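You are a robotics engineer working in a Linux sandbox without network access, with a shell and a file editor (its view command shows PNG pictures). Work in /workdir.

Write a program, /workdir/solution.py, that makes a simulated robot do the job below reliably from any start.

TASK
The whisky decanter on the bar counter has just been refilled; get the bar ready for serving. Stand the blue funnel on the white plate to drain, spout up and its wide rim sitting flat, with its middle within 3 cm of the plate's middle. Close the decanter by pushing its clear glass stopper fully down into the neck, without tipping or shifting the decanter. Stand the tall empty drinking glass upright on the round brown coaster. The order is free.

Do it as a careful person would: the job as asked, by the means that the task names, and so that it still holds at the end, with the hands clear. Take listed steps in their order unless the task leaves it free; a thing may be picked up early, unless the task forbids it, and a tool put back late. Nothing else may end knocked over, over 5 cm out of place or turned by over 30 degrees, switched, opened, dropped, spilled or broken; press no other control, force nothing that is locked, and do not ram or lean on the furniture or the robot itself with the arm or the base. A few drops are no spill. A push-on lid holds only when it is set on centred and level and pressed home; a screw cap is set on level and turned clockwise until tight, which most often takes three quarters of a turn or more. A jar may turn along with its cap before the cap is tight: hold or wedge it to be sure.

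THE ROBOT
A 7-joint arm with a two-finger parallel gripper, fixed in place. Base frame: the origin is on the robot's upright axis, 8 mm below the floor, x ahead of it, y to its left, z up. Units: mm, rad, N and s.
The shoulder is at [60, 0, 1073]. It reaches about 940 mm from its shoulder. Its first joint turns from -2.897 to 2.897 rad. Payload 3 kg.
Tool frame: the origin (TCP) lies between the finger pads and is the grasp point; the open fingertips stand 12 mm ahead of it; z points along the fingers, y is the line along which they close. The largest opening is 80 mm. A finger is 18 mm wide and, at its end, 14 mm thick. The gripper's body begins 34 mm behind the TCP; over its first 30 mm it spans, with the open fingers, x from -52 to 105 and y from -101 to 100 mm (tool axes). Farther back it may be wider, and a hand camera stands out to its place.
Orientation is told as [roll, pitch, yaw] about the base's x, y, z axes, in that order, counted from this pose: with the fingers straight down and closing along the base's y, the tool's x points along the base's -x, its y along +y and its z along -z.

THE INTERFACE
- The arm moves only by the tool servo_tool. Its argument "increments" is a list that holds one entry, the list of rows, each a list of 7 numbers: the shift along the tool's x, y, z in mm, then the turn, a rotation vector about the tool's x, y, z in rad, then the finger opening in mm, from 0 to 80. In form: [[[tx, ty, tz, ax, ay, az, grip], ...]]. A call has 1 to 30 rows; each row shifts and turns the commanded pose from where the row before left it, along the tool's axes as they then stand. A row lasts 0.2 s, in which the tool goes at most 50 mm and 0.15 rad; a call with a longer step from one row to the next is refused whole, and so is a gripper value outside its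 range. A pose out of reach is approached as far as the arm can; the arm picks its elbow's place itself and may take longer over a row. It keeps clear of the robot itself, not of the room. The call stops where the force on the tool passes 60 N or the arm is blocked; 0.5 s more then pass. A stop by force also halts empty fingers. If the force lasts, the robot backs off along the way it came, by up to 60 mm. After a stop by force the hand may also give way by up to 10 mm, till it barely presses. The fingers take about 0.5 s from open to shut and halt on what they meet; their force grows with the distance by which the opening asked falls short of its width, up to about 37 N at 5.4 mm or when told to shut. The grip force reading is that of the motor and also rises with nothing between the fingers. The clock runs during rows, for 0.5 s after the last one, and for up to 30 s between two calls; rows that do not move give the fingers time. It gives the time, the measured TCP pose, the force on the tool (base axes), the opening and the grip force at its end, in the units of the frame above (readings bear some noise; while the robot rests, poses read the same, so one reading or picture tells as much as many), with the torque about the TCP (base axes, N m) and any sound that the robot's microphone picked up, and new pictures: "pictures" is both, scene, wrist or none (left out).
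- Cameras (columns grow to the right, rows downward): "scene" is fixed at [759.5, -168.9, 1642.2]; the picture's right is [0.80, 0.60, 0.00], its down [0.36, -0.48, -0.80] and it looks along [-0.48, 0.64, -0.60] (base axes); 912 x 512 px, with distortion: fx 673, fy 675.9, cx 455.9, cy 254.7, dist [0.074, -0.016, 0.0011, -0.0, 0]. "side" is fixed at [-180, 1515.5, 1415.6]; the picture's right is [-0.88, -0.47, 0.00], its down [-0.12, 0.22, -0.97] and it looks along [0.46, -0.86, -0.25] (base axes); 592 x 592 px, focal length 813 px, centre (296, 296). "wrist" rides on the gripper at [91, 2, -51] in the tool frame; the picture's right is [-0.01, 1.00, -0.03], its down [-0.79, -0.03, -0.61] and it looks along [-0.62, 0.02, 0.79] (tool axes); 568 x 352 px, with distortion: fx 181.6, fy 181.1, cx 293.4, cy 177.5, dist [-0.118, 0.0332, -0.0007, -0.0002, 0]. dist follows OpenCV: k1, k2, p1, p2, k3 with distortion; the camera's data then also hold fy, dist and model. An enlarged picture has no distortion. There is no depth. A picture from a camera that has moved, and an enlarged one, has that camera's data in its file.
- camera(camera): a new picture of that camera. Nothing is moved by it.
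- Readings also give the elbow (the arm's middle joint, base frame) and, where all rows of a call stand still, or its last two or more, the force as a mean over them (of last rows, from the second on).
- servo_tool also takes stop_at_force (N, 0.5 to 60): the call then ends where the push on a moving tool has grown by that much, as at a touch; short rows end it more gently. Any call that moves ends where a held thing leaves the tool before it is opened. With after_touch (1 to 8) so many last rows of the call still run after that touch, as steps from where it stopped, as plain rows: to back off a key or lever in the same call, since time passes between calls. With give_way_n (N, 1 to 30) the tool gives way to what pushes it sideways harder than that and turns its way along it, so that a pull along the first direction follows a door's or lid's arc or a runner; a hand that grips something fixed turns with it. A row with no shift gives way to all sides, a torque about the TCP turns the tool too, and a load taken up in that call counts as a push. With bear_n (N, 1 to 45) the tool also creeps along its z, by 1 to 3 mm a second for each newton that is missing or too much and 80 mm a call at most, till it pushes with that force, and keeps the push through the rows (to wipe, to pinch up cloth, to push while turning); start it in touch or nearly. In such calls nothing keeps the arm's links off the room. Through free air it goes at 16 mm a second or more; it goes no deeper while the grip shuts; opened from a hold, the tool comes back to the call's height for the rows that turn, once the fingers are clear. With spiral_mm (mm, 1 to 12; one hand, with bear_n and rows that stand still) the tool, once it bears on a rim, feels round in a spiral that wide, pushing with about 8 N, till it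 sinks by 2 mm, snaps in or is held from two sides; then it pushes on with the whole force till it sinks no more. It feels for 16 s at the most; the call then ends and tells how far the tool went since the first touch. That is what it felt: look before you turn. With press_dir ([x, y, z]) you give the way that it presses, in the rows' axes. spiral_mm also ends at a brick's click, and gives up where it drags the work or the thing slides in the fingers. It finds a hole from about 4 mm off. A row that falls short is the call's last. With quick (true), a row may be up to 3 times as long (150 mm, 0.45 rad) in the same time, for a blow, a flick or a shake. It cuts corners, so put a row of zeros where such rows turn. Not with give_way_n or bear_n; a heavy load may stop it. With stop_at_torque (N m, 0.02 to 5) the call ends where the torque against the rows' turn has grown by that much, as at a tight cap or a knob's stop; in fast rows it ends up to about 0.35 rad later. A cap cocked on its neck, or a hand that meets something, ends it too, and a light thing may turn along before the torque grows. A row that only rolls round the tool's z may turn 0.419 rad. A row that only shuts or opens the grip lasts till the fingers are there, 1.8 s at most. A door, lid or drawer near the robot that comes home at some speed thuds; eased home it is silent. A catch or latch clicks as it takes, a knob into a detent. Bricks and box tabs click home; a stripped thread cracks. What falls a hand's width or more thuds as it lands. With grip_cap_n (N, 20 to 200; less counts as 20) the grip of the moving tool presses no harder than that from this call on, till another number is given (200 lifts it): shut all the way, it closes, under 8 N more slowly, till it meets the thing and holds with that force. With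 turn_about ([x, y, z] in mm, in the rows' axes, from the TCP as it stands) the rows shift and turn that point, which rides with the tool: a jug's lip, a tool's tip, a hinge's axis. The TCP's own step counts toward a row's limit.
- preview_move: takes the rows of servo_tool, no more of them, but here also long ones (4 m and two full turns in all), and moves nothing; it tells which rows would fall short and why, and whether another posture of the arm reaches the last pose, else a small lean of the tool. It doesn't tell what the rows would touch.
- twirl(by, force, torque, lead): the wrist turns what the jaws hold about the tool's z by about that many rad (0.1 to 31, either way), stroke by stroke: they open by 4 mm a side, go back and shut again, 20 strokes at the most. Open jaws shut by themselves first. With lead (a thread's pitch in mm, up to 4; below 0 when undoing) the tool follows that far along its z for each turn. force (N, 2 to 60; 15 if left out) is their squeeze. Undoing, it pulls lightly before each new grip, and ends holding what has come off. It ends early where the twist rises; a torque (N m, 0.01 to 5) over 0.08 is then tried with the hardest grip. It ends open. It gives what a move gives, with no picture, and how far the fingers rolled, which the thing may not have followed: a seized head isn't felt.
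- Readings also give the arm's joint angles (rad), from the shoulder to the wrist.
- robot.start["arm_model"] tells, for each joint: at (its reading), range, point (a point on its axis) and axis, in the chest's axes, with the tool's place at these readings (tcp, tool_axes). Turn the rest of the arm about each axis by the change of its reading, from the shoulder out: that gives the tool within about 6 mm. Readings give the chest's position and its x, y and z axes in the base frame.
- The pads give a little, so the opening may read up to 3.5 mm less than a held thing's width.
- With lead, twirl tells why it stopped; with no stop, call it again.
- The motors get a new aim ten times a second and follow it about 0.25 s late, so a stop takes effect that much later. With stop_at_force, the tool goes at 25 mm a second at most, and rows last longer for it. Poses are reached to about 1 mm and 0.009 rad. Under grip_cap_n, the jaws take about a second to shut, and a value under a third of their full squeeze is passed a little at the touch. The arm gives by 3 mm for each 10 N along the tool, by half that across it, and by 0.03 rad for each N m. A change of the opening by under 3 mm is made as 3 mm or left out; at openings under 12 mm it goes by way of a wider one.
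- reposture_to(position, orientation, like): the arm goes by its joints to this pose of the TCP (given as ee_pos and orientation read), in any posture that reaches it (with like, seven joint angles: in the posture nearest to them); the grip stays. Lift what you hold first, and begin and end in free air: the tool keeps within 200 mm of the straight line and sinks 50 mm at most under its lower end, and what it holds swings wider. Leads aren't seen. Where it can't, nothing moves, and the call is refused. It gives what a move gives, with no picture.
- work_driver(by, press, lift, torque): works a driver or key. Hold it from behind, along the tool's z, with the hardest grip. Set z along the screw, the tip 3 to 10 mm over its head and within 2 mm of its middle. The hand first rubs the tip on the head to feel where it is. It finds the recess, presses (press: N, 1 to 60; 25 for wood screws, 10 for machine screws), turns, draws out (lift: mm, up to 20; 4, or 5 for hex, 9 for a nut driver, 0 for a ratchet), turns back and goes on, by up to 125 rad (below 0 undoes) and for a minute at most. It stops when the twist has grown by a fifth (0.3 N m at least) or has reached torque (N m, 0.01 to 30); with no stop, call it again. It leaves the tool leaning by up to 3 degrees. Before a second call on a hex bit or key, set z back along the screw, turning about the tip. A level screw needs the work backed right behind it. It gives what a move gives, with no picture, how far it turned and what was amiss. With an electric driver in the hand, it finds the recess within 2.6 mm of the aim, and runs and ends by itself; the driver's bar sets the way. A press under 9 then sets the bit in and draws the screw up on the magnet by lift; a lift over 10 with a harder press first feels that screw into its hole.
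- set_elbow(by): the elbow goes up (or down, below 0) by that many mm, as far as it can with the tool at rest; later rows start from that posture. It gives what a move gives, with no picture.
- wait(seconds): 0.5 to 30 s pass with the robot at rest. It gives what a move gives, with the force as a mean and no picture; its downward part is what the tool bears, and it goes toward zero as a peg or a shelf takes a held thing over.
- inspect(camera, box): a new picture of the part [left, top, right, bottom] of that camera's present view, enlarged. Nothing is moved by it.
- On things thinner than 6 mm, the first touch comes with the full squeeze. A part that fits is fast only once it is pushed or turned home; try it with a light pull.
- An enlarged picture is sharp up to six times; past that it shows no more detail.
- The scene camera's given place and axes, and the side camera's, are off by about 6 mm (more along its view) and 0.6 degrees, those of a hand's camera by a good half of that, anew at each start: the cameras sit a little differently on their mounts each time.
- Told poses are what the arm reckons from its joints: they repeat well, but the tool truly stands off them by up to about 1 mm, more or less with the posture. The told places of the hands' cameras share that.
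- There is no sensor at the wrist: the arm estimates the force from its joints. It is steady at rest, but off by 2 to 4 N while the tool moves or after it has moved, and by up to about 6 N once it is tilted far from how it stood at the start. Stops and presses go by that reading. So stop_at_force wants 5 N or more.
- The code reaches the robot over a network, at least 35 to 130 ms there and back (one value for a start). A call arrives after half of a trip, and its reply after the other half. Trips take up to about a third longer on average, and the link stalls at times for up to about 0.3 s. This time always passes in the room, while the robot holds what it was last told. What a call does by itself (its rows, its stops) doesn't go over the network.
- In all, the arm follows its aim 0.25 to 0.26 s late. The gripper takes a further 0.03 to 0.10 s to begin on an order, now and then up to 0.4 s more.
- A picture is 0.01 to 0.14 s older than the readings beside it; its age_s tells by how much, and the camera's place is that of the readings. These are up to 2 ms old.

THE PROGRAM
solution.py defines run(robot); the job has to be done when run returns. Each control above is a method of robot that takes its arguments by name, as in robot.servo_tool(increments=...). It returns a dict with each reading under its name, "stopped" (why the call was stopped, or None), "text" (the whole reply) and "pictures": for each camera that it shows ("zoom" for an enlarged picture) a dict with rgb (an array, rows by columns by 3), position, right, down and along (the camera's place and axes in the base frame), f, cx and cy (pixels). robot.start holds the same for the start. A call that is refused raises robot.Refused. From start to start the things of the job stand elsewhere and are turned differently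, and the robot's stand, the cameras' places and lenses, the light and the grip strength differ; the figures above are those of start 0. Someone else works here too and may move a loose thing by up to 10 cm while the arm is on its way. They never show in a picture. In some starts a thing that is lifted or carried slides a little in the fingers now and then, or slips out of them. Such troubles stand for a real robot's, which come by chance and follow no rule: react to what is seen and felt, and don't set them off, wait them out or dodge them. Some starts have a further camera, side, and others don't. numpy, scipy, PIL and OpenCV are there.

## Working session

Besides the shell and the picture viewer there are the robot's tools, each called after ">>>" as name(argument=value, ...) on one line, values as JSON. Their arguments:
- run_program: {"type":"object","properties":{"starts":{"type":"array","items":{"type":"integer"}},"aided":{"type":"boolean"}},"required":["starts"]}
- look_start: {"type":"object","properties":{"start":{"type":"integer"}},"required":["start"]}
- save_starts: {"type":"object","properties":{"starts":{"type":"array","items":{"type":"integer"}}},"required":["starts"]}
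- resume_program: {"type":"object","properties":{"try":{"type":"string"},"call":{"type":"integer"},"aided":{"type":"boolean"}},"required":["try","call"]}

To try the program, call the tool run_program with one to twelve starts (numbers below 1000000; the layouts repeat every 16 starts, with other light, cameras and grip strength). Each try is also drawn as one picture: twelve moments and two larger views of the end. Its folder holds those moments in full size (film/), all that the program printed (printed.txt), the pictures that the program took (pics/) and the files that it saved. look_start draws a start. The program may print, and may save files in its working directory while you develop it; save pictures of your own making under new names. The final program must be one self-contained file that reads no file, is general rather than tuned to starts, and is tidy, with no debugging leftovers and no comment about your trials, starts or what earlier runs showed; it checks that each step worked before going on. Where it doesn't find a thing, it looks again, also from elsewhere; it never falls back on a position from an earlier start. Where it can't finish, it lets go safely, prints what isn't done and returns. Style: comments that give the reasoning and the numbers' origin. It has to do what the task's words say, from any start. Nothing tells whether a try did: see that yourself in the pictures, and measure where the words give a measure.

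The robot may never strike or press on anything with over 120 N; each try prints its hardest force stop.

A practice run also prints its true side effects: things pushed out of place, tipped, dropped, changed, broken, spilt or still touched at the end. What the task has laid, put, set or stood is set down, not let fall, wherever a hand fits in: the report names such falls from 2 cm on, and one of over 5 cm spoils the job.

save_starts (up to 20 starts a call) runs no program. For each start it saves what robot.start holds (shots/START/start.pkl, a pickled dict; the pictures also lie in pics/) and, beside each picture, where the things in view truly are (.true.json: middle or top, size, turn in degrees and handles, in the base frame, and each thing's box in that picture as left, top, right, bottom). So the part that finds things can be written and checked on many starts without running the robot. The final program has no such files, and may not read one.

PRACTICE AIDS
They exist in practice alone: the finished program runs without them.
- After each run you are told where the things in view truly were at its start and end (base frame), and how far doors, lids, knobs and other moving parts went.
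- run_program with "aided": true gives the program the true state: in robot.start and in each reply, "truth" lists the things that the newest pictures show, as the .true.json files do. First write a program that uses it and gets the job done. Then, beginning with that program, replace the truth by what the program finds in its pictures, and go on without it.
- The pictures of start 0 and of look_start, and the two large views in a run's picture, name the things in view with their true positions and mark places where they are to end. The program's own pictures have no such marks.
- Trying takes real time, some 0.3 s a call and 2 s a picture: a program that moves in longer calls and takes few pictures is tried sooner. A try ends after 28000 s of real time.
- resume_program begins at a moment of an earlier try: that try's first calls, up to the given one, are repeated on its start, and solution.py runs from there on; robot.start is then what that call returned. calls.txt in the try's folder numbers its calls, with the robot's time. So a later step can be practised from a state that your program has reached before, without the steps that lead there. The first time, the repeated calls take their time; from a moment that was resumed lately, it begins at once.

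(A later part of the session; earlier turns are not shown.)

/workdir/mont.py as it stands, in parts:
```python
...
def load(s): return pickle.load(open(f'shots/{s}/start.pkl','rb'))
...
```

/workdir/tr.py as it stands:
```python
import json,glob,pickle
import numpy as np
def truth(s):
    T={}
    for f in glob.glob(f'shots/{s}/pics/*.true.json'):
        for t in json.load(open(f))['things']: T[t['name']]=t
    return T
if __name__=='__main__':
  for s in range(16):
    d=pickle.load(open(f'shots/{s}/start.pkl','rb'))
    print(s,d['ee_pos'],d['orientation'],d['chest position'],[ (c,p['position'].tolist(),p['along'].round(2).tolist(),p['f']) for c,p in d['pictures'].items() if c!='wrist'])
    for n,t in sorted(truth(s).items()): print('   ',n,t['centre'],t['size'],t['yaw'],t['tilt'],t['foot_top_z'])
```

```bash
cd /workdir; python3 -c "
from tr import *
from scipy.spatial.transform import Rotation as Ro
for s in [0,16,1,17,50001,2,18,700002,4,20,6,22,8,24,1000,15,31,999999]:
    d=pickle.load(open(f'shots/{s}/start.pkl','rb'))
    T=truth(s)
    w=d['pictures']['wrist']
    R=np.diag([-1,1,-1])
    print(s,d['ee_pos'],list(d['pictures']),[ (n[:4],t['centre'],t['size'][2]) for n,t in sorted(T.items()) if n[:4] in('coas','crys','funn')], (R@(w['position']-d['ee_pos'])).round(0), (R@w['along']).round(2), w['f'])
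" | sed 's/\.0\b//g'
```

```text
0 [362.6, 120.4, 1364.1] ['scene', 'wrist', 'side'] [('coas', [576, 670, 926], 7), ('crys', [447, 209, 1026], 207), ('funn', [325, 342, 985], 125)] [ 92.   2. -52.] [-0.61  0.02  0.79] 181.6
16 [215.2, 326.9, 1281] ['scene', 'wrist', 'side'] [('coas', [576, 670, 926], 7), ('crys', [447, 209, 1026], 207), ('funn', [325, 342, 985], 125)] [ 88.   1. -53.] [-0.58  0.04  0.81] 180.4
1 [-28.7, 450.2, 1241.9] ['scene', 'wrist', 'side'] [('coas', [114, 755, 909], 7), ('crys', [541, 448, 1009], 207), ('funn', [386, 506, 968], 125)] [ 86.   4. -50.] [-0.56 -0.05  0.83] 176.4
17 [-31.8, 484, 1296.4] ['scene', 'wrist', 'side'] [('coas', [114, 755, 909], 7), ('crys', [541, 448, 1009], 207), ('funn', [386, 506, 968], 125)] [ 93.  -4. -52.] [-0.6  -0.04  0.8 ] 187.6
50001 [-18.6, 484.9, 1309.7] ['scene', 'wrist', 'side'] [('coas', [114, 755, 909], 7), ('crys', [541, 448, 1009], 207), ('funn', [386, 506, 968], 125)] [ 94.   1. -50.] [-0.57 -0.03  0.82] 251.1
2 [424.2, 109.6, 1354.9] ['scene', 'wrist', 'side'] [('coas', [391, 689, 915], 7), ('crys', [443, 275, 1015], 207), ('funn', [333, 453, 974], 125)] [ 89.  -2. -54.] [-0.6 -0.   0.8] 196.9
18 [455, 168.7, 1284.9] ['scene', 'wrist', 'side'] [('coas', [391, 689, 915], 7), ('crys', [443, 275, 1015], 207), ('funn', [333, 453, 974], 125)] [ 88.   4. -50.] [-0.57  0.06  0.82] 174
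700002 [448.3, 184.5, 1291.6] ['scene', 'wrist', 'side'] [('coas', [391, 689, 915], 7), ('crys', [443, 275, 1015], 207), ('funn', [333, 453, 974], 125)] [ 93.   4. -50.] [-0.61  0.03  0.79] 182
4 [-70.6, 555.1, 1297.7] ['scene', 'wrist', 'side'] [('coas', [314, 882, 914], 7), ('crys', [450, 246, 1014], 207), ('funn', [342, 499, 973], 125)] [ 92.   5. -51.] [-0.58  0.03  0.81] 188.7
20 [422.2, 320.3, 1323] ['scene', 'wrist', 'side'] [('coas', [314, 882, 914], 7), ('crys', [450, 246, 1014], 207), ('funn', [342, 499, 973], 125)] [ 89.  -2. -49.] [-0.6   0.02  0.8 ] 175.2
6 [-11.3, 512.3, 1293.4] ['scene', 'wrist', 'side'] [('coas', [346, 884, 925], 7), ('crys', [430, 268, 1026], 207), ('funn', [328, 432, 984], 125)] [ 91.  -4. -49.] [-0.57 -0.    0.82] 152.9
22 [353.7, 170.4, 1284.1] ['scene', 'wrist', 'side'] [('coas', [346, 884, 925], 7), ('crys', [430, 268, 1026], 207), ('funn', [328, 432, 984], 125)] [ 87.   4. -52.] [-0.61  0.04  0.79] 160.7
8 [34.1, 403, 1315.8] ['scene', 'wrist', 'side'] [('coas', [393, 815, 920], 7), ('crys', [389, 294, 1020], 207), ('funn', [246, 412, 979], 125)] [ 87.  -3. -52.] [-0.62 -0.06  0.78] 177.8
24 [10.1, 516.8, 1294] ['scene', 'wrist', 'side'] [('coas', [393, 815, 920], 7), ('crys', [389, 294, 1020], 207), ('funn', [246, 412, 979], 125)] [ 96.   3. -54.] [-0.61  0.03  0.79] 172.8
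1000 [215.4, 450.7, 1316.7] ['scene', 'wrist', 'side'] [('coas', [393, 815, 920], 7), ('crys', [389, 294, 1020], 207), ('funn', [246, 412, 979], 125)] [ 94.  -2. -51.] [-0.61  0.07  0.79] 195.5
15 [514.7, 160.6, 1344.3] ['scene', 'wrist', 'side'] [('coas', [702, 417, 916], 7), ('crys', [444, -81, 1016], 207), ('funn', [465, 120, 975], 125)] [ 92.  -0. -53.] [-0.53  0.01  0.85] 209.7
31 [346.4, 407.5, 1344.2] ['scene', 'wrist', 'side'] [('coas', [703, 416, 916], 7), ('crys', [444, -81, 1016], 207), ('funn', [465, 120, 975], 125)] [ 91.   1. -53.] [-0.6   0.06  0.8 ] 169.2
999999 [513.7, 46.7, 1325.5] ['scene', 'wrist', 'side'] [('coas', [702, 417, 916], 7), ('crys', [444, -81, 1016], 207), ('funn', [465, 120, 975], 125)] [ 86.  -4. -49.] [-0.58  0.02  0.81] 192.9
```

```bash
cd /workdir; cat > cam.py <<'E'
import numpy as np, cv2, pickle
class View:
    def __init__(s,p):
        s.rgb=p['rgb']; s.pos=np.array(p['position'],float)
        R=np.array([p['right'],p['down'],p['along']],float)
        u,_,vt=np.linalg.svd(R); s.R=u@vt
        s.fx=p['f']; s.fy=p.get('fy',p['f']); s.cx=p['cx']; s.cy=p['cy']
        s.dist=np.array(p.get('dist',np.zeros(5)),float)
        s.h,s.w=s.rgb.shape[:2]
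    def project(s,P):
        q=(np.asarray(P,float)-s.pos)@s.R.T
        z=np.maximum(q[...,2],1e-3); x=q[...,0]/z; y=q[...,1]/z
        k1,k2,p1,p2,k3=s.dist; r=x*x+y*y; r=np.minimum(r,8); g=1+r*(k1+r*(k2+r*k3))
        xd=x*g+2*p1*x*y+p2*(r+2*x*x); yd=y*g+p1*(r+2*y*y)+2*p2*x*y
        return np.stack([s.fx*xd+s.cx,s.fy*yd+s.cy],-1)
    def rays(s,px):
        px=np.asarray(px,float); K=np.array([[s.fx,0,s.cx],[0,s.fy,s.cy],[0,0,1]])
        n=cv2.undistortPointsIter(px.reshape(-1,1,2),K,s.dist,None,None,(3,40,1e-8)).reshape(-1,2)
        d=np.c_[n,np.ones(len(n))]@s.R
        return (d/np.linalg.norm(d,axis=1,keepdims=True)).reshape(px.shape[:-1]+(3,))
    def on_plane(s,px,z):
        d=s.rays(px); return s.pos+d*((z-s.pos[2])/d[...,2])[...,None]
def tri(vs,pxs):
    A=np.zeros((3,3));b=np.zeros(3)
    for v,p in zip(vs,pxs):
        d=v.rays(p);M=np.eye(3)-np.outer(d,d);A+=M;b+=M@v.pos
    P=np.linalg.solve(A,b)
    return P,[np.linalg.norm(v.project(P)-p).round(1) for v,p in zip(vs,pxs)]
def load(s): return pickle.load(open(f'shots/{s}/start.pkl','rb'))
E
python3 -c "
from cam import *
np.set_printoptions(precision=1,suppress=True)
# counter corners: front-left, front-right (step), back-left
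C={12:((356,476),(574,228),(121,317),923),5:((1296-912,489),(1527-912,265),(1082-912,324),918),2:((260,990-512),(583,760-512),(121,764-512),912),15:((1214-912,1012-512),(1496-912,760-512),(1001-912,812-512),913)}
for s,(a,b,c,z) in C.items():
    v=View(load(s)['pictures']['scene'])
    A,B,Cc=[v.on_plane(p,z) for p in (a,b,c)]
    u=(B-A)/np.linalg.norm(B-A); n=np.array([-u[1],u[0],0])
    print(s,A,np.degrees(np.arctan2(u[1],u[0])),np.linalg.norm(B-A),(Cc-A)@u,(Cc-A)@n,'robot',(np.array([60,0,0])-A)@u,(np.array([60,0,0])-A)@n)
    from tr import truth
    for k,t in sorted(truth(s).items()): print('    ',k,((t['centre']-A)@u).round(),((t['centre']-A)@n).round())
d=load(0);vs=[View(d['pictures'][c]) for c in ('scene','side')]
print(vs[0].on_plane((401,216),922),vs[0].on_plane((387,500),922),vs[1].on_plane((509,506),922))
"
```

```text
12 [427.2 522.  923. ] -89.52922808733872 657.3977031628348 2.9802685364082793 519.5910014076885 robot 518.9473149350357 -371.51476173318525
     coaster 236.0 435.0
     crystal decanter 576.0 101.0
     funnel 388.0 84.0
     highball glass 342.0 310.0
     side plate 139.0 159.0
5 [ 38.5 457.2 918. ] -39.1595782489664 666.0269935100257 6.3076592040098864 525.2659176857117 robot 305.3614979583863 -340.9096750326132
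     coaster 54.0 389.0
     crystal decanter 554.0 52.0
     funnel 382.0 149.0
     highball glass 334.0 314.0
     side plate 163.0 98.0
2 [ 50.8 654.  912. ] -48.820620669588344 662.0763637968204 0.5315336563731421 529.0757103551607 robot 498.2633017129058 -423.6780414190165
     coaster 198.0 279.0
     crystal decanter 543.0 46.0
     funnel 337.0 80.0
     highball glass 339.0 258.0
     side plate 133.0 87.0
     whisky tumbler 536.0 329.0
15 [370.6 494.2 913. ] -87.51811370066433 638.7000444989167 -14.099547393310248 529.7642504557483 robot 480.23783342526696 -331.70749836766737
     coaster 91.0 328.0
     crystal decanter 578.0 48.0
     decanter stopper 505.0 249.0
     funnel 378.0 78.0
     highball glass 345.0 298.0
     side plate 141.0 131.0
[ 26.7 625.6 922. ] [410.1 157.3 922. ] [ 13.7 596.3 922. ]
```

```bash
cd /workdir; cat > room.py <<'E'
from cam import *
from tr import truth
np.set_printoptions(precision=1,suppress=True)
def draw(s,A,yaw,z,boxes,cams=('scene','side')):
    u=np.array([np.cos(yaw),np.sin(yaw),0]);n=np.array([-u[1],u[0],0]);O=np.array([*A,z])
    out=[]
    for c in cams:
        v=View(load(s)['pictures'][c]);im=v.rgb[:,:,::-1].copy()
        for (u0,u1,v0,v1,w0,w1) in boxes:
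            P=[O+a*u+b*n+[0,0,w] for a in(u0,u1) for b in(v0,v1) for w in(w0,w1)]
            for i in range(8):
                for k in(1,2,4):
                    if not i&k:
                        L=np.linspace(P[i],P[i|k],60); L=L[(L-v.pos)@v.R[2]>0.6*np.linalg.norm(L-v.pos,axis=1)]
                        for p in v.project(L): cv2.circle(im,tuple(p.round().astype(int)),0,(0,255,0),1)
        out.append(im[:512])
    return np.hstack(out)
if __name__=='__main__':
    # cabinet front-left-bottom corner, in counter frames
    F={12:((427.2,522),-89.53,923),5:((38.5,457.2),-39.16,918),2:((50.8,654),-48.82,912),15:((370.6,494.2),-87.52,913),0:((22,612),-50,922)}
    obs=[(12,'scene',(135,114)),(5,'scene',(1121-912,110)),(2,'scene',(32,686-512)),(15,'scene',(981-912,635-512)),(0,'side',(343,143))]
    A=np.zeros((3,3));b=np.zeros(3)
    for s,c,p in obs:
        v=View(load(s)['pictures'][c]);o,y,z=F[s];y=np.radians(y)
        R=np.array([[np.cos(y),np.sin(y),0],[-np.sin(y),np.cos(y),0],[0,0,1]])
        d=R@v.rays(p);M=np.eye(3)-np.outer(d,d);A+=M;b+=M@(R@(v.pos-[*o,z]))
    P=np.linalg.solve(A,b);print(P)
    for s,p in((2,(350,566-512)),(0,(636,198))):
        v=View(load(s)['pictures']['scene']);o,y,z=F[s];y=np.radians(y)
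        R=np.array([[np.cos(y),np.sin(y),0],[-np.sin(y),np.cos(y),0],[0,0,1]])
        print(R@(v.on_plane(p,z+P[2])-[*o,z]))
    B=[(0,660,0,525,-38,0),(P[0],640,P[1],525,P[2],800)]
    cv2.imwrite('v/a.png',np.vstack([draw(s,F[s%16][0],np.radians(F[s%16][1]),F[s%16][2],B) for s in(28,18,16)]))
E
python3 room.py
```

```text
[ -8.1 203.5 442.1]
[347.8 188.1 442.1]
[639.9 223.2 442.1]
```

View /workdir/v/a.png

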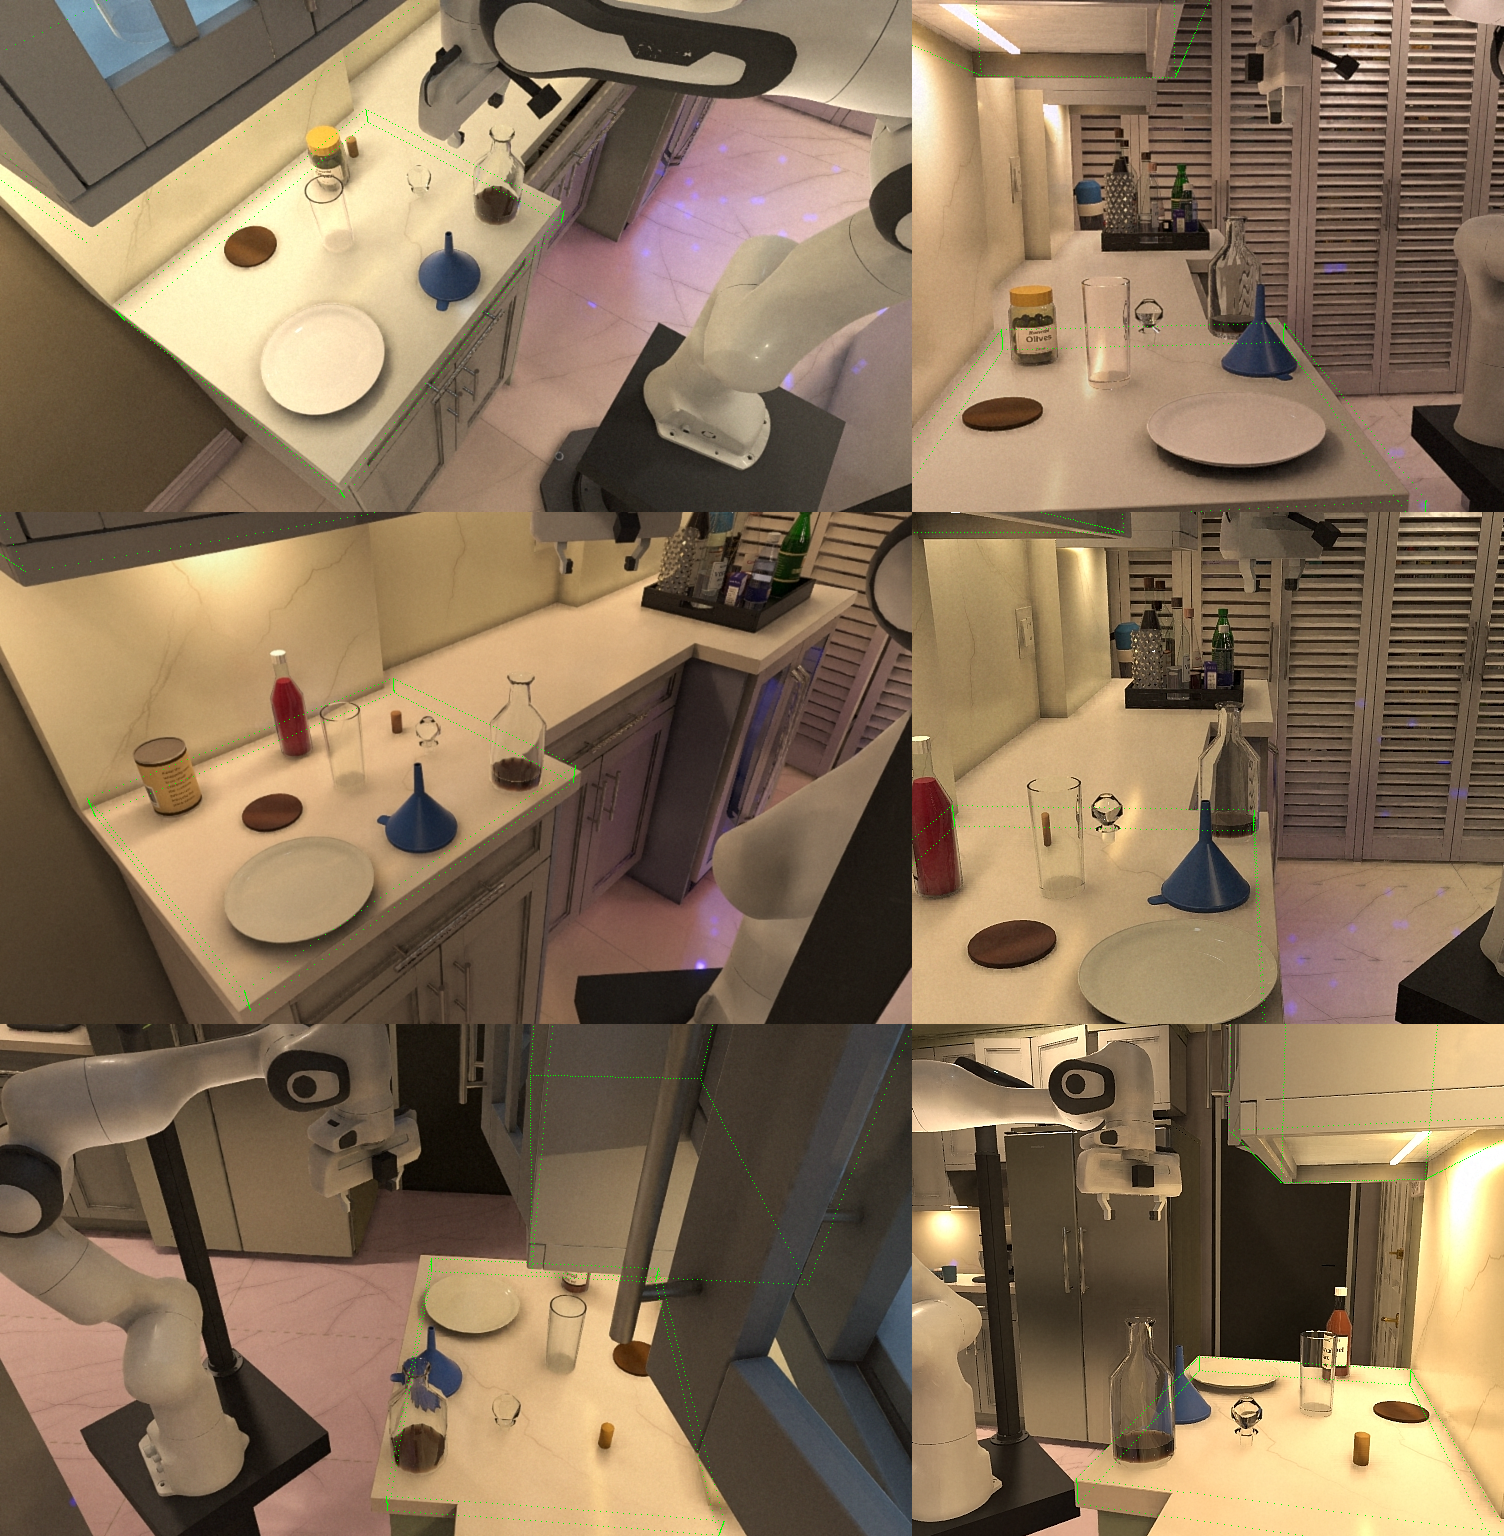

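```bash
cd /workdir; cat > base0.py <<'E'
import numpy as np, cv2, pickle
from scipy.spatial.transform import Rotation as Rot
np.set_printoptions(precision=2,suppress=True,linewidth=200)
SH=np.array([60.,0,1073]); UP=np.array([0,0,1.])
R0=np.diag([-1.,1,-1])
def axes_of(o): return Rot.from_euler('xyz',o).as_matrix()@R0
def tool_axes(c):
    a=np.arctan2(c[1],c[0]-60)
    return Rot.from_euler('yz',[-c[3],a]).as_matrix()@R0@Rot.from_euler('z',c[4]).as_matrix()
def cyl(c): return np.array([np.hypot(c[0]-60,c[1]),np.arctan2(c[1],c[0]-60),*c[2:]])
def uncyl(k): return np.array([60+k[0]*np.cos(k[1]),k[0]*np.sin(k[1]),*k[2:]])
class Arm:
    def __init__(s,robot):
        s.robot=robot; s.r=robot.start; s.grip=80; s.log=[]
    def pose(s): return np.array(s.r['ee_pos']),axes_of(s.r['orientation'])
    def conf(s):
        p,R=s.pose(); a=np.arctan2(p[1],p[0]-60)
        t=np.arctan2(R[0,2]*np.cos(a)+R[1,2]*np.sin(a),-R[2,2])
        D=tool_axes([*p,t,0]).T@R; ro=np.arctan2(D[1,0],D[0,0]); q=s.r['joint angles']
        ro+=2*np.pi*round((q[6]+q[4]*np.cos(q[5])-ro)/(2*np.pi))
        return np.array([*p,t,ro])
    def go(s,c,step=30,turn=0.12,line=False,quiet=False,**kw):
        c=np.array(c,float); c0=s.conf(); p,R=s.pose()
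        k0,k1=cyl(c0),cyl(c)
        n=int(np.ceil(max(np.linalg.norm(c[:3]-c0[:3])/step,(abs(k1[1]-k0[1])+np.linalg.norm(c[3:]-c0[3:]))/turn,1)))
        rows=[]
        for i in range(1,n+1):
            ci=c0+(c-c0)*i/n if line else uncyl(k0+(k1-k0)*i/n); Ri=tool_axes(ci)
            rows.append([*(R.T@(ci[:3]-p)),*Rot.from_matrix(R.T@Ri).as_rotvec(),s.grip]); p,R=ci[:3],Ri
        for i in range(0,n,30):
            s.r=s.robot.servo_tool(increments=[[list(map(float,r)) for r in rows[i:i+30]]],**kw)
            if s.r['stopped']: print('STOP',s.r['text']); break
        if not quiet: print('go',c,'err',s.conf()-c,'q',s.r['joint angles'],'F',s.r['force'],'t',s.r['t'],'gap',s.r['finger_gap'])
    def jaws(s,g,n=1,**kw):
        s.grip=g; s.r=s.robot.servo_tool(increments=[[[0,0,0,0,0,0,g]]*n],**kw); print('jaws',g,s.r['text'].replace('\n',' | '))
    def snap(s,cam='wrist',box=None,tag=''):
        r=s.robot.camera(camera=cam) if box is None else s.robot.inspect(camera=cam,box=[float(b) for b in box])
        p=list(r['pictures'].values())[0]
        s.log.append(dict(tag=tag,cam=cam,pic=p,box=box,read={k:v for k,v in s.r.items() if k!='pictures'},truth=r.get('truth')))
        return r,p
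    def save(s): pickle.dump(s.log,open('log.pkl','wb'))
E
sed -n '2,/^def load/p' cam.py | head -n -1 >> base0.py
cat base0.py - > solution.py <<'E'
def run(robot):
    A=Arm(robot); T={t['name']:t for t in robot.start['truth']}
    zc=T['funnel']['foot_top_z'][0]
    def zoom(P,rad,cam='wrist',tag=''):
        r,p=A.snap(cam,tag=tag); v=View(p); c=v.project(P); h=rad*v.fx/np.linalg.norm(P-v.pos)
        try:
            r,p=A.snap(cam,[c[0]-h,c[1]-h,c[0]+h,c[1]+h],tag=tag)
            print(c,h,{k:(v if k!='rgb' else v.shape) for k,v in p.items()}, list(r), r['text'])
        except robot.Refused as e: print('refused',e)
    S=np.array(T['decanter stopper']['centre']);D=np.array(T['crystal decanter']['centre']);G=np.array(T['highball glass']['centre']);F=np.array(T['funnel']['centre'])
    zoom(S,50,'side');zoom(D+[0,0,80],50,'side');zoom(G,90,'side');zoom(F,80,'side');zoom(np.array(T['side plate']['centre']),110,'side')
    zoom(S,50,'scene');zoom(D+[0,0,90],50,'scene')
    k=cyl(A.conf())
    A.go(uncyl([380,k[1],zc+330,0,0])); zoom(S,50)
    A.go(uncyl([380,k[1],zc+330,0.3,-np.pi])); A.snap()
    A.go(uncyl([480,k[1],zc+300,1.0,-np.pi])); zoom(S,50)
    A.go(uncyl([560,1.1,zc+250,1.0,-np.pi])); zoom(G,90)
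    p,R=A.pose()
    for t in (0.7,0.8,0.9,1.0,1.1):
      for rad in (880,900,915,930):
        c=uncyl([rad,1.1,zc+140,t,-np.pi])
        r=robot.preview_move(increments=[[[*map(float,R.T@(c[:3]-p)),*map(float,Rot.from_matrix(R.T@tool_axes(c)).as_rotvec()),80]]])
        print(t,rad,r['text'],list(r))
    A.go(uncyl([640,1.2,zc+200,0.85,-np.pi])); A.snap()
    A.go(uncyl([800,1.2,zc+150,0.85,-np.pi])); A.snap()
    A.go(uncyl([890,1.3,zc+150,0.85,-np.pi])); A.snap('side')
    A.go(uncyl([560,1.2,zc+250,0.85,-np.pi]))
    kd=cyl([*D,0,0])
    A.go(uncyl([kd[0],1.0,zc+300,0.5,-np.pi]))
    A.go(uncyl([kd[0],kd[1],zc+280,0.3,-np.pi])); zoom(D+[0,0,100],40)
    A.go(uncyl([kd[0],kd[1],zc+280,0,0])); zoom(D+[0,0,100],40)
    A.save()
E
```

```text
(no output)
```

>>> run_program(starts=[3], aided=true)

```text
start 3: the program ran to its end; ended at 35 s after 59 calls; force stops 0; side effects: none; picture: runs/003_start3/film.png
truly, at the start (base frame, mm): funnel middle [410.0, 299.0, 976.0], turned -24.0 degrees; side plate middle [237.0, 559.0, 923.0], turned 32.0 degrees; crystal decanter middle [498.0, 171.0, 1017.0], turned -140.0 degrees; highball glass middle [487.0, 546.0, 986.0], turned 135.0 degrees; coaster middle [344.0, 742.0, 917.0], turned -161.0 degrees; whisky tumbler middle [674.0, 408.0, 1451.0], turned -43.0 degrees; decanter stopper middle [576.0, 369.0, 951.0], turned -51.0 degrees
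truly, at the end (base frame, mm): funnel middle [410.0, 299.0, 976.0], turned -24.0 degrees; side plate middle [237.0, 559.0, 923.0], turned 32.0 degrees; crystal decanter middle [498.0, 171.0, 1017.0], turned -140.0 degrees; highball glass middle [487.0, 546.0, 986.0], turned 135.0 degrees; coaster middle [344.0, 742.0, 917.0], turned -161.0 degrees; decanter stopper middle [576.0, 369.0, 951.0], turned -51.0 degrees; whisky tumbler middle [674.0, 408.0, 1451.0], turned -43.0 degrees; wine cork middle [675.0, 436.0, 935.0], turned -51.0 degrees
truly, parts that move: left bar cabinet drawer slides from 0 (shut) to 408 (open) mm: 0 at the start, 0 to 0 on the way, 0 at the end
opped', 'text', 'would fall short', 'truth', 'pictures']
1.1 915 would fall short: row 1 (row 1: joint 6 at its end (1 is at the shoulder); short by 76.0 mm and 0.017 rad; another posture of the arm reaches the last pose) ['stopped', 'text', 'would fall short', 'truth', 'pictures']
1.1 930 would fall short: row 1 (row 1: joint 6 at its end (1 is at the shoulder); short by 94.0 mm and 0.035 rad; another posture of the arm reaches the last pose) ['stopped', 'text', 'would fall short', 'truth', 'pictures']
go [ 291.91  596.51 1113.      0.85   -3.14] err [ 0.29 -0.81 -0.4   0.    0.  ] q [2.278, 0.056, -1.023, 2.286, 0.417, -0.026, -3.484] F [-0.8, 1.5, -2.0] t 17.2 gap 80.1
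go [ 349.89  745.63 1063.      0.85   -3.14] err [-0.39  1.07  0.6  -0.   -0.01] q [1.326, 0.541, -0.117, 1.681, 0.265, 0.077, -3.351] F [-1.5, 2.4, -0.7] t 19.2 gap 80.1
go [ 298.07  857.57 1063.      0.85   -3.14] err [-0.17 -0.17  0.5   0.    0.  ] q [1.398, 0.862, -0.14, 1.138, 0.223, 0.3, -3.267] F [0.7, 1.2, -0.8] t 21.1 gap 80.1
go [ 262.92  521.94 1163.      0.85   -3.14] err [-0.52 -0.74 -0.1   0.   -0.  ] q [1.384, -0.29, -0.222, 2.499, -0.305, 0.077, -2.908] F [-1.5, 0.9, -1.6] t 24.3 gap 80.1
go [ 314.05  395.66 1213.      0.5    -3.14] err [ 0.35 -0.16  0.5  -0.01  0.  ] q [1.328, -0.579, -0.281, 2.412, -0.248, 0.806, -2.96] F [-1.5, 1.8, -1.3] t 26.0 gap 80.1
go [ 498.    171.   1193.      0.3    -3.14] err [ 1.4  0.6  0.  -0.  -0. ] q [0.988, -0.534, -0.515, 2.3, -0.333, 1.033, -2.892] F [-1.0, 0.5, -1.2] t 28.6 gap 80.1
[314.43 216.82] 46.32057656284957 {'position': array([ 568.9,  199.3, 1271.3]), 'right': array([ 0.29, -0.96, -0.03]), 'down': array([-0.93, -0.29,  0.22]), 'along': array([-0.22, -0.03, -0.97]), 'f': 735.4, 'cx': 232.4, 'cy': -5.2, 'age_s': 0.041, 'rgb': (351, 568, 3)} ['stopped', 'text', '3.69 times; it has an f, cx and cy of its own', 'truth', 'pictures'] 3.69 times; it has an f, cx and cy of its own
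go [ 498.  171. 1193.    0.    0.] err [-0.4   0.2  -1.1   0.    0.01] q [0.496, -0.291, -0.105, 2.073, -0.037, 1.356, 0.04] F [0.4, 0.2, -1.3] t 34.8 gap 80.1
[312.8  191.73] 50.11020663625312 {'position': array([ 409.3,  137.6, 1244.9]), 'right': array([-0.27,  0.96, -0.01]), 'down': array([0.83, 0.24, 0.5 ]), 'along': array([ 0.48,  0.13, -0.87]), 'f': 685.9, 'cx': 242.2, 'cy': 95.4, 'age_s': 0.016, 'rgb': (351, 568, 3)} ['stopped', 'text', '3.44 times; it has an f, cx and cy of its own', 'truth', 'pictures'] 3.44 times; it has an f, cx and cy of its own
```

```bash
cd /workdir; ls runs/003_start3 runs/003_start3/pics | tr '\n' ' ' | cut -c1-900; grep -E '^go|^[01]\.[0-9] ' runs/003_start3/printed.txt | sed "s/\['stopped.*//" | head -24 | cut -c1-200; python3 -c "
import pickle,cv2,numpy as np
L=pickle.load(open('runs/003_start3/log.pkl','rb'))
Z=[l for l in L if l['box'] is not None]
print([(z['pic']['rgb'].shape,z['pic']['f']) for z in Z])
def tile(ims,n,w,h):
    o=[]
    for i in ims:
        s=min(w/i.shape[1],h/i.shape[0]); j=cv2.resize(i,None,fx=s,fy=s,interpolation=cv2.INTER_AREA); c=np.zeros((h,w,3),np.uint8); c[:j.shape[0],:j.shape[1]]=j[:h,:w]; o.append(c)
    while len(o)%n: o.append(np.zeros((h,w,3),np.uint8))
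    return np.vstack([np.hstack(o[i:i+n]) for i in range(0,len(o),n)])
cv2.imwrite('v/a.png',np.vstack([tile([z['pic']['rgb'][:,:,::-1] for z in Z[:6]],3,568,500),tile([z['pic']['rgb'][:,:,::-1] for z in Z[6:]],3,568,352)]))
"
```

```text
runs/003_start3: calls.txt film film.png log.pkl pics printed.txt solution.py  runs/003_start3/pics: 000_scene.json 000_scene.png 000_side.json 000_side.png 000_wrist.json 000_wrist.png 001_side.json 001_side.png 002_zoom.json 002_zoom.png 003_side.json 003_side.png 004_zoom.json 004_zoom.png 005_side.json 005_side.png 006_zoom.json 006_zoom.png 007_side.json 007_side.png 008_zoom.json 008_zoom.png 009_side.json 009_side.png 010_zoom.json 010_zoom.png 011_scene.json 011_scene.png 012_zoom.json 012_zoom.png 013_scene.json 013_scene.png 014_zoom.json 014_zoom.png 016_wrist.json 016_wrist.png 017_zoom.json 017_zoom.png 020_wrist.json 020_wrist.png 022_wrist.json 022_wrist.png 023_zoom.json 023_zoom.png 025_wrist.json 025_wrist.png 026_zoom.json 026_zoom.png 049_wrist.json 049_wrist.png 051_wrist.json 051_wrist.png 054_side.json 054_side.png 059_wrist.json 059_wrist.png 060_zoom.json 060_zoo
go [ 320.02  277.11 1243.      0.      0.  ] err [ 0.08 -0.41  0.1   0.   -0.  ] q [0.887, -0.553, -0.051, 2.169, -0.026, 1.525, 0.026] F [-0.1, 0.6, -1.1] t 3.5 gap 80.1
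go [ 320.02  277.11 1243.      0.3    -3.14] err [ 0.48 -0.21  0.   -0.   -0.01] q [1.614, -0.902, -0.511, 2.358, -0.527, 1.346, -2.691] F [-1.4, 0.6, -1.7] t 9.7 gap 80.1
go [ 388.44  350.04 1213.      1.     -3.14] err [-1.04 -0.24  0.8   0.    0.  ] q [1.389, -0.714, -0.637, 2.602, -1.232, 0.274, -2.229] F [0.2, -0.4, -2.6] t 11.6 gap 80.1
go [ 314.01  499.08 1163.      1.     -3.14] err [ 1.59  0.52 -1.2  -0.01  0.  ] q [1.45, -0.239, -0.527, 2.382, -1.389, -0.066, -1.941] F [-0.4, 1.2, -1.8] t 13.5 gap 80.1
0.7 880 every row is in reach 
0.7 900 every row is in reach 
0.7 915 every row is in reach 
0.7 930 would fall short: row 1 (row 1: the arm is stretched; short by 14.0 mm and 0.017 rad; no clear posture reaches the last pose from here) 
0.8 880 every row is in reach 
0.8 900 every row is in reach 
0.8 915 every row is in reach 
0.8 930 would fall short: row 1 (row 1: the arm is stretched; short by 5.0 mm and 0.0 rad; no clear posture reaches the last pose from here) 
0.9 880 every row is in reach 
0.9 900 every row is in reach 
0.9 915 every row is in reach 
0.9 930 every row is in reach 
1.0 880 every row is in reach 
1.0 900 every row is in reach 
1.0 915 every row is in reach 
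1.0 930 every row is in reach 
1.1 880 every row is in reach 
1.1 900 would fall short: row 1 (row 1: joint 6 at its end (1 is at the shoulder); short by 58.0 mm and 0.017 rad; another posture of the arm reaches the last pose) 
1.1 915 would fall short: row 1 (row 1: joint 6 at its end (1 is at the shoulder); short by 76.0 mm and 0.017 rad; another posture of the arm reaches the last pose) 
1.1 930 would fall short: row 1 (row 1: joint 6 at its end (1 is at the shoulder); short by 94.0 mm and 0.035 rad; another posture of the arm reaches the last pose) 
[((592, 592, 3), 6691.7), ((592, 592, 3), 6435.3), ((592, 592, 3), 3311.1), ((592, 592, 3), 3668.9), ((592, 592, 3), 2158.2), ((514, 912, 3), 4691.4), ((514, 912, 3), 3369.4), ((351, 568, 3), 1690.9), ((351, 568, 3), 1420.5), ((351, 568, 3), 620.5), ((351, 568, 3), 735.4), ((351, 568, 3), 685.9)]
```

View /workdir/v/a.png

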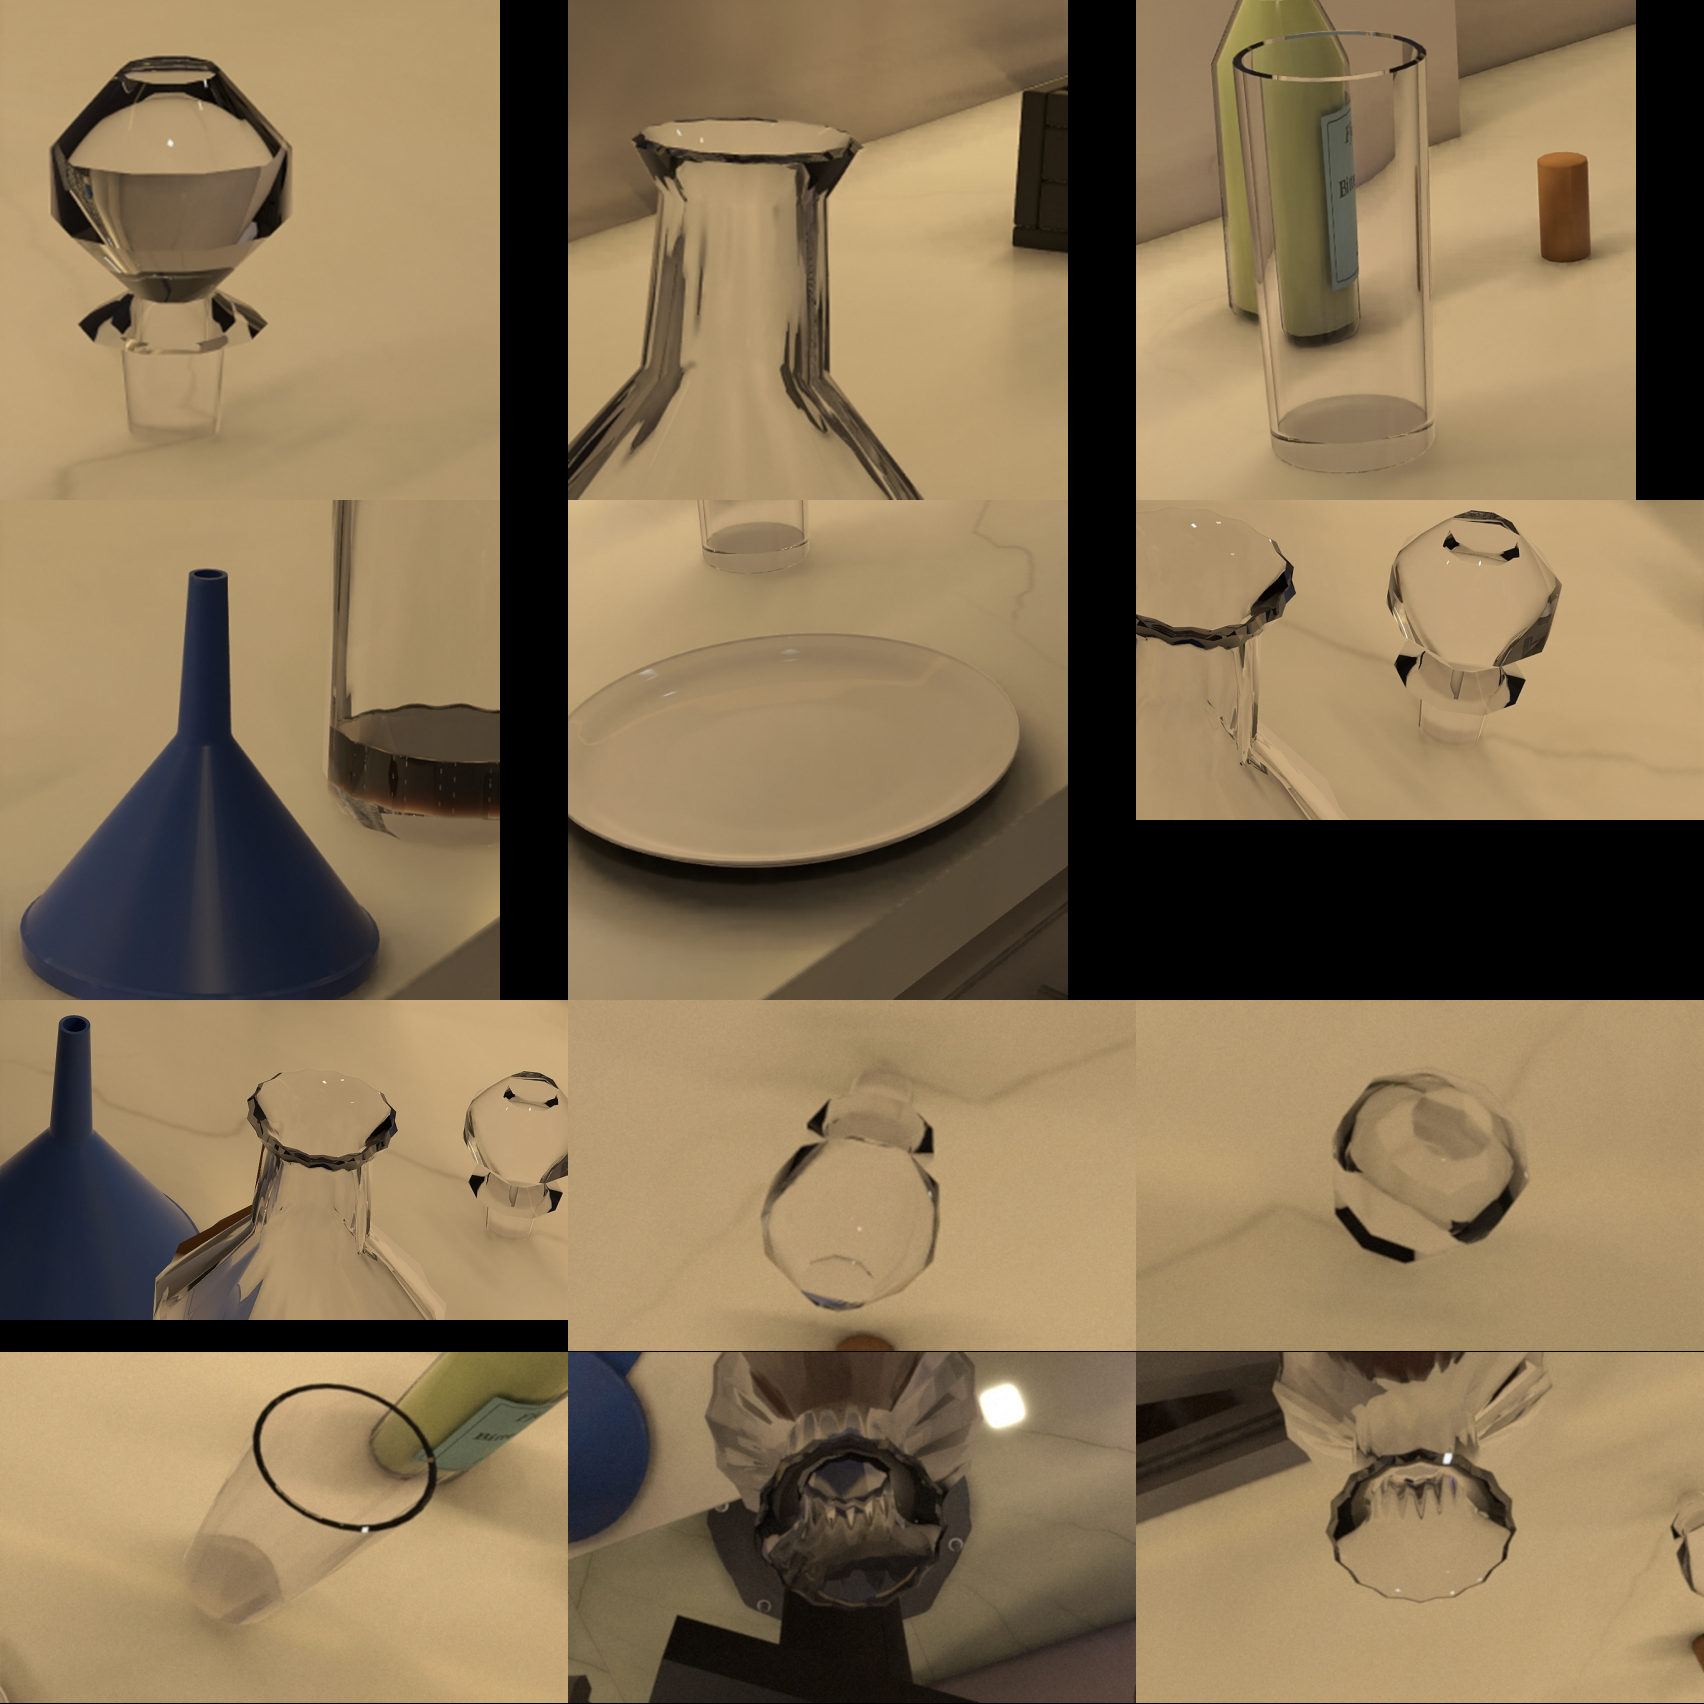

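```bash
cd /workdir; cat >> base0.py <<'E'
UPPER=np.hypot(316,82.5); FORE=np.hypot(384,82.5); A_UP=np.arctan2(82.5,316); A_FORE=np.arctan2(82.5,384)
def joints(c):
    r,a,z,t,ro=cyl(c)
    wr=r-207.2*np.sin(t)-88*np.cos(t); wz=z-1073+207.2*np.cos(t)-88*np.sin(t)
    d=np.hypot(wr,wz); e=np.arctan2(wr,wz)
    q2=e-np.arccos((d*d+UPPER**2-FORE**2)/(2*d*UPPER))-A_UP
    fa=e+np.arccos((d*d+FORE**2-UPPER**2)/(2*d*FORE))+A_FORE
    return np.array([a,q2,0,fa-q2,0,np.pi-t-fa,ro])
def rep(A,c):
    c=np.array(c,float); q=joints(c); t0=A.r['t']
    try:
        A.r=A.robot.reposture_to(position=c[:3].tolist(),orientation=Rot.from_matrix(tool_axes(c)@R0).as_euler('xyz').tolist(),like=q.tolist())
        print('rep',c,'err',A.conf()-c,'dq',A.r['joint angles']-q,'dt',round(A.r['t']-t0,1),A.r['stopped'],[k for k in A.r if k not in A.robot.start])
    except A.robot.Refused as e: print('refused',e); A.go(c)
E
cat base0.py - > solution.py <<'E'
def run(robot):
    A=Arm(robot); zc=913
    S=np.array([576,369,951.]);D=np.array([498,171,1017.])
    def zoom(P,rad,cam='wrist',tag=''):
        r,p=A.snap(cam,tag=tag); v=View(p); c=v.project(P); h=rad*v.fx/np.linalg.norm(P-v.pos)
        try: r,p=A.snap(cam,[c[0]-h,c[1]-h,c[0]+h,c[1]+h],tag=tag); print([(t['name'],t['centre'],t['tilt']) for t in r['truth'] if 'dec' in t['name']])
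        except robot.Refused as e: print('refused',e)
    k=cyl(A.conf()); ks=cyl([*S,0,0]); kd=cyl([*D,0,0])
    rep(A,uncyl([380,k[1],zc+330,0,0]))
    rep(A,uncyl([400,k[1],zc+330,0.5,-np.pi]))
    rep(A,uncyl([400,k[1]+0.5,zc+330,0.5,-np.pi]))
    rep(A,uncyl([400,k[1]+0.55,zc+330,0.5,-np.pi]))
    rep(A,uncyl([400,k[1],zc+330,0.5,0]))
    rep(A,uncyl([470,ks[1],zc+280,0.8,0]))
    rep(A,uncyl([600,ks[1],zc+200,0.6,0]))
    rep(A,uncyl([ks[0],ks[1],zc+110,0,0])); zoom(S,50)
    A.go([S[0],S[1],zc+52,0,0],step=15); zoom(S,50)
    A.jaws(0); zoom(S,50,'side')
    A.go([S[0],S[1],zc+100,0,0],step=15); zoom(S+[0,0,48],50)
    rep(A,uncyl([600,ks[1],zc+200,0.6,0]))
    rep(A,uncyl([500,ks[1],zc+290,0.9,0]))
    rep(A,uncyl([kd[0],kd[1],zc+295,0.5,0]))
    rep(A,uncyl([kd[0],kd[1],zc+275,0,0]))
    A.go([D[0],D[1],zc+268,0,0]); zoom(D+[0,0,130],60); zoom(D+[0,0,130],60,'side')
    for w in (260,255,250,246,242,238,234,230):
        A.go([D[0],D[1],zc+w,0,0],step=2,stop_at_force=8)
        if A.r['stopped']: break
    zoom(D+[0,0,130],60,'side')
    for f in (10,20,30,45):
        A.jaws(0,10,bear_n=f)
    zoom(D+[0,0,130],60,'side')
    A.jaws(0,5,bear_n=2)
    A.jaws(80)
    A.go([D[0],D[1],zc+300,0,0]); zoom(D+[0,0,130],60); zoom(D+[0,0,130],60,'side')
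    A.save()
E
cat > tile.py <<'E'
import cv2,numpy as np,pickle,sys,glob
def tile(ims,n,w,h):
    o=[]
    for i in ims:
        if i.ndim==2: i=np.dstack([i]*3)
        s=min(w/i.shape[1],h/i.shape[0]); j=cv2.resize(i,None,fx=s,fy=s,interpolation=cv2.INTER_AREA); c=np.zeros((h,w,3),np.uint8); c[:j.shape[0],:j.shape[1]]=j[:h,:w]; o.append(c)
    while len(o)%n: o.append(np.zeros((h,w,3),np.uint8))
    return np.vstack([np.hstack(o[i:i+n]) for i in range(0,len(o),n)])
if __name__=='__main__':
    fs=sorted(glob.glob(sys.argv[1])); print([f.split('/')[-1] for f in fs])
    cv2.imwrite('v/a.png',tile([cv2.imread(f) for f in fs],*map(int,sys.argv[2:5])))
E
```

```text
(no output)
```

>>> run_program(starts=[3], aided=true)

```text
start 3: the program ran to its end; ended at 61 s after 51 calls; force stops 0; side effects: decanter is still touched; picture: runs/004_start3/film.png
truly, at the start (base frame, mm): funnel middle [410.0, 299.0, 976.0], turned -24.0 degrees; side plate middle [237.0, 559.0, 923.0], turned 32.0 degrees; crystal decanter middle [498.0, 171.0, 1017.0], turned -140.0 degrees; highball glass middle [487.0, 546.0, 986.0], turned 135.0 degrees; coaster middle [344.0, 742.0, 917.0], turned -161.0 degrees; decanter stopper middle [576.0, 369.0, 951.0], turned -51.0 degrees
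truly, at the end (base frame, mm): funnel middle [410.0, 299.0, 976.0], turned -24.0 degrees; side plate middle [237.0, 559.0, 923.0], turned 32.0 degrees; crystal decanter middle [498.0, 171.0, 1096.0], turned -140.0 degrees; highball glass middle [487.0, 546.0, 986.0], turned 135.0 degrees; coaster middle [344.0, 742.0, 917.0], turned -161.0 degrees; kitchen roll middle [755.0, 130.0, 1028.0], turned -45.0 degrees; decanter stopper middle [579.0, 373.0, 951.0], turned -48.0 degrees; wine cork middle [675.0, 436.0, 935.0], turned -51.0 degrees
truly, parts that move: left bar cabinet drawer slides from 0 (shut) to 408 (open) mm: 0 at the start, 0 to 0 on the way, 0 at the end
 -0.3, 1073.1] | chest axes: [[1.0, 0.0, 0.0004], [0.0, 1.0, 0.0002], [-0.0004, -0.0002, 1.0]]
jaws 0 t: 49.5 | ee_pos: [497.9, 171.3, 1128.9] | orientation: [-0.003, -0.007, 0.372] | force: [-4.4, -1.6, 29.9] | mean force: [-4.41, -1.78, 28.96] | moment: [0.05, 0.33, 0.17] | finger_gap: 0.0 | gripper_force: 41.7 | joint angles: [0.363, -0.272, 0.009, 2.22, -0.002, 1.189, 0.002] | elbow: [55.0, -1.0, 1399.9] | joints allow a turn about the tool's z of: [2.094, -3.665] | chest position: [-0.4, -0.1, 1073.0] | chest axes: [[1.0, 0.0, 0.0006], [0.0, 1.0, 0.0002], [-0.0006, -0.0002, 1.0]]
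jaws 0 t: 52.1 | ee_pos: [497.9, 171.2, 1128.9] | orientation: [-0.003, -0.01, 0.372] | force: [-4.4, -2.2, 45.1] | mean force: [-4.17, -2.07, 43.94] | moment: [0.04, 0.43, 0.18] | finger_gap: 0.0 | gripper_force: 41.9 | joint angles: [0.363, -0.274, 0.01, 2.222, -0.002, 1.183, 0.002] | elbow: [54.1, -0.9, 1400.1] | joints allow a turn about the tool's z of: [2.094, -3.665] | chest position: [-0.6, -0.2, 1073.0] | chest axes: [[1.0, 0.0, 0.0009], [0.0, 1.0, 0.0003], [-0.0009, -0.0003, 1.0]]
[('crystal decanter', [499.0, 171.0, 1017.0], 0), ('decanter stopper', [579.0, 373.0, 951.0], 0)]
jaws 0 t: 53.8 | ee_pos: [497.7, 171.2, 1128.8] | orientation: [-0.004, 0.0, 0.372] | force: [-1.2, -0.3, 2.7] | mean force: [-0.47, -0.36, 10.33] | moment: [0.16, -0.01, 0.15] | finger_gap: 0.0 | gripper_force: 42.5 | joint angles: [0.363, -0.272, 0.01, 2.217, -0.002, 1.196, 0.002] | elbow: [55.1, -1.0, 1399.9] | joints allow a turn about the tool's z of: [2.094, -4.363] | chest position: [0.1, 0.1, 1073.0] | chest axes: [[1.0, 0.0, 0.0001], [0.0, 1.0, 0.0], [-0.0001, 0.0, 1.0]]
jaws 80 t: 59.4 | ee_pos: [497.7, 171.1, 1128.9] | orientation: [-0.002, -0.002, 0.372] | force: [1.3, 1.0, 3.1] | mean force: [0.16, 0.79, 2.47] | moment: [0.03, 0.39, 0.19] | finger_gap: 0.0 | gripper_force: 0.1 | joint angles: [0.363, -0.272, 0.01, 2.218, 0.0, 1.194, 0.0] | elbow: [53.9, -0.9, 1399.9] | joints allow a turn about the tool's z of: [2.094, -4.363] | chest position: [0.1, 0.1, 1073.0] | chest axes: [[1.0, 0.0, 0.0001], [0.0, 1.0, 0.0], [-0.0001, 0.0, 1.0]]
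go [ 498.  171. 1213.    0.    0.] err [-0.3 -0.5 -5.3 -0.  -0. ] q [0.358, -0.284, 0.012, 2.026, 0.003, 1.403, -0.005] F [-1.2, 0.4, -11.7] t 60.8 gap 0.0
[('crystal decanter', [498.0, 171.0, 1096.0], 0), ('decanter stopper', [579.0, 373.0, 951.0], 0)]
[('crystal decanter', [498.0, 171.0, 1096.0], 0), ('decanter stopper', [579.0, 373.0, 951.0], 0)]
```

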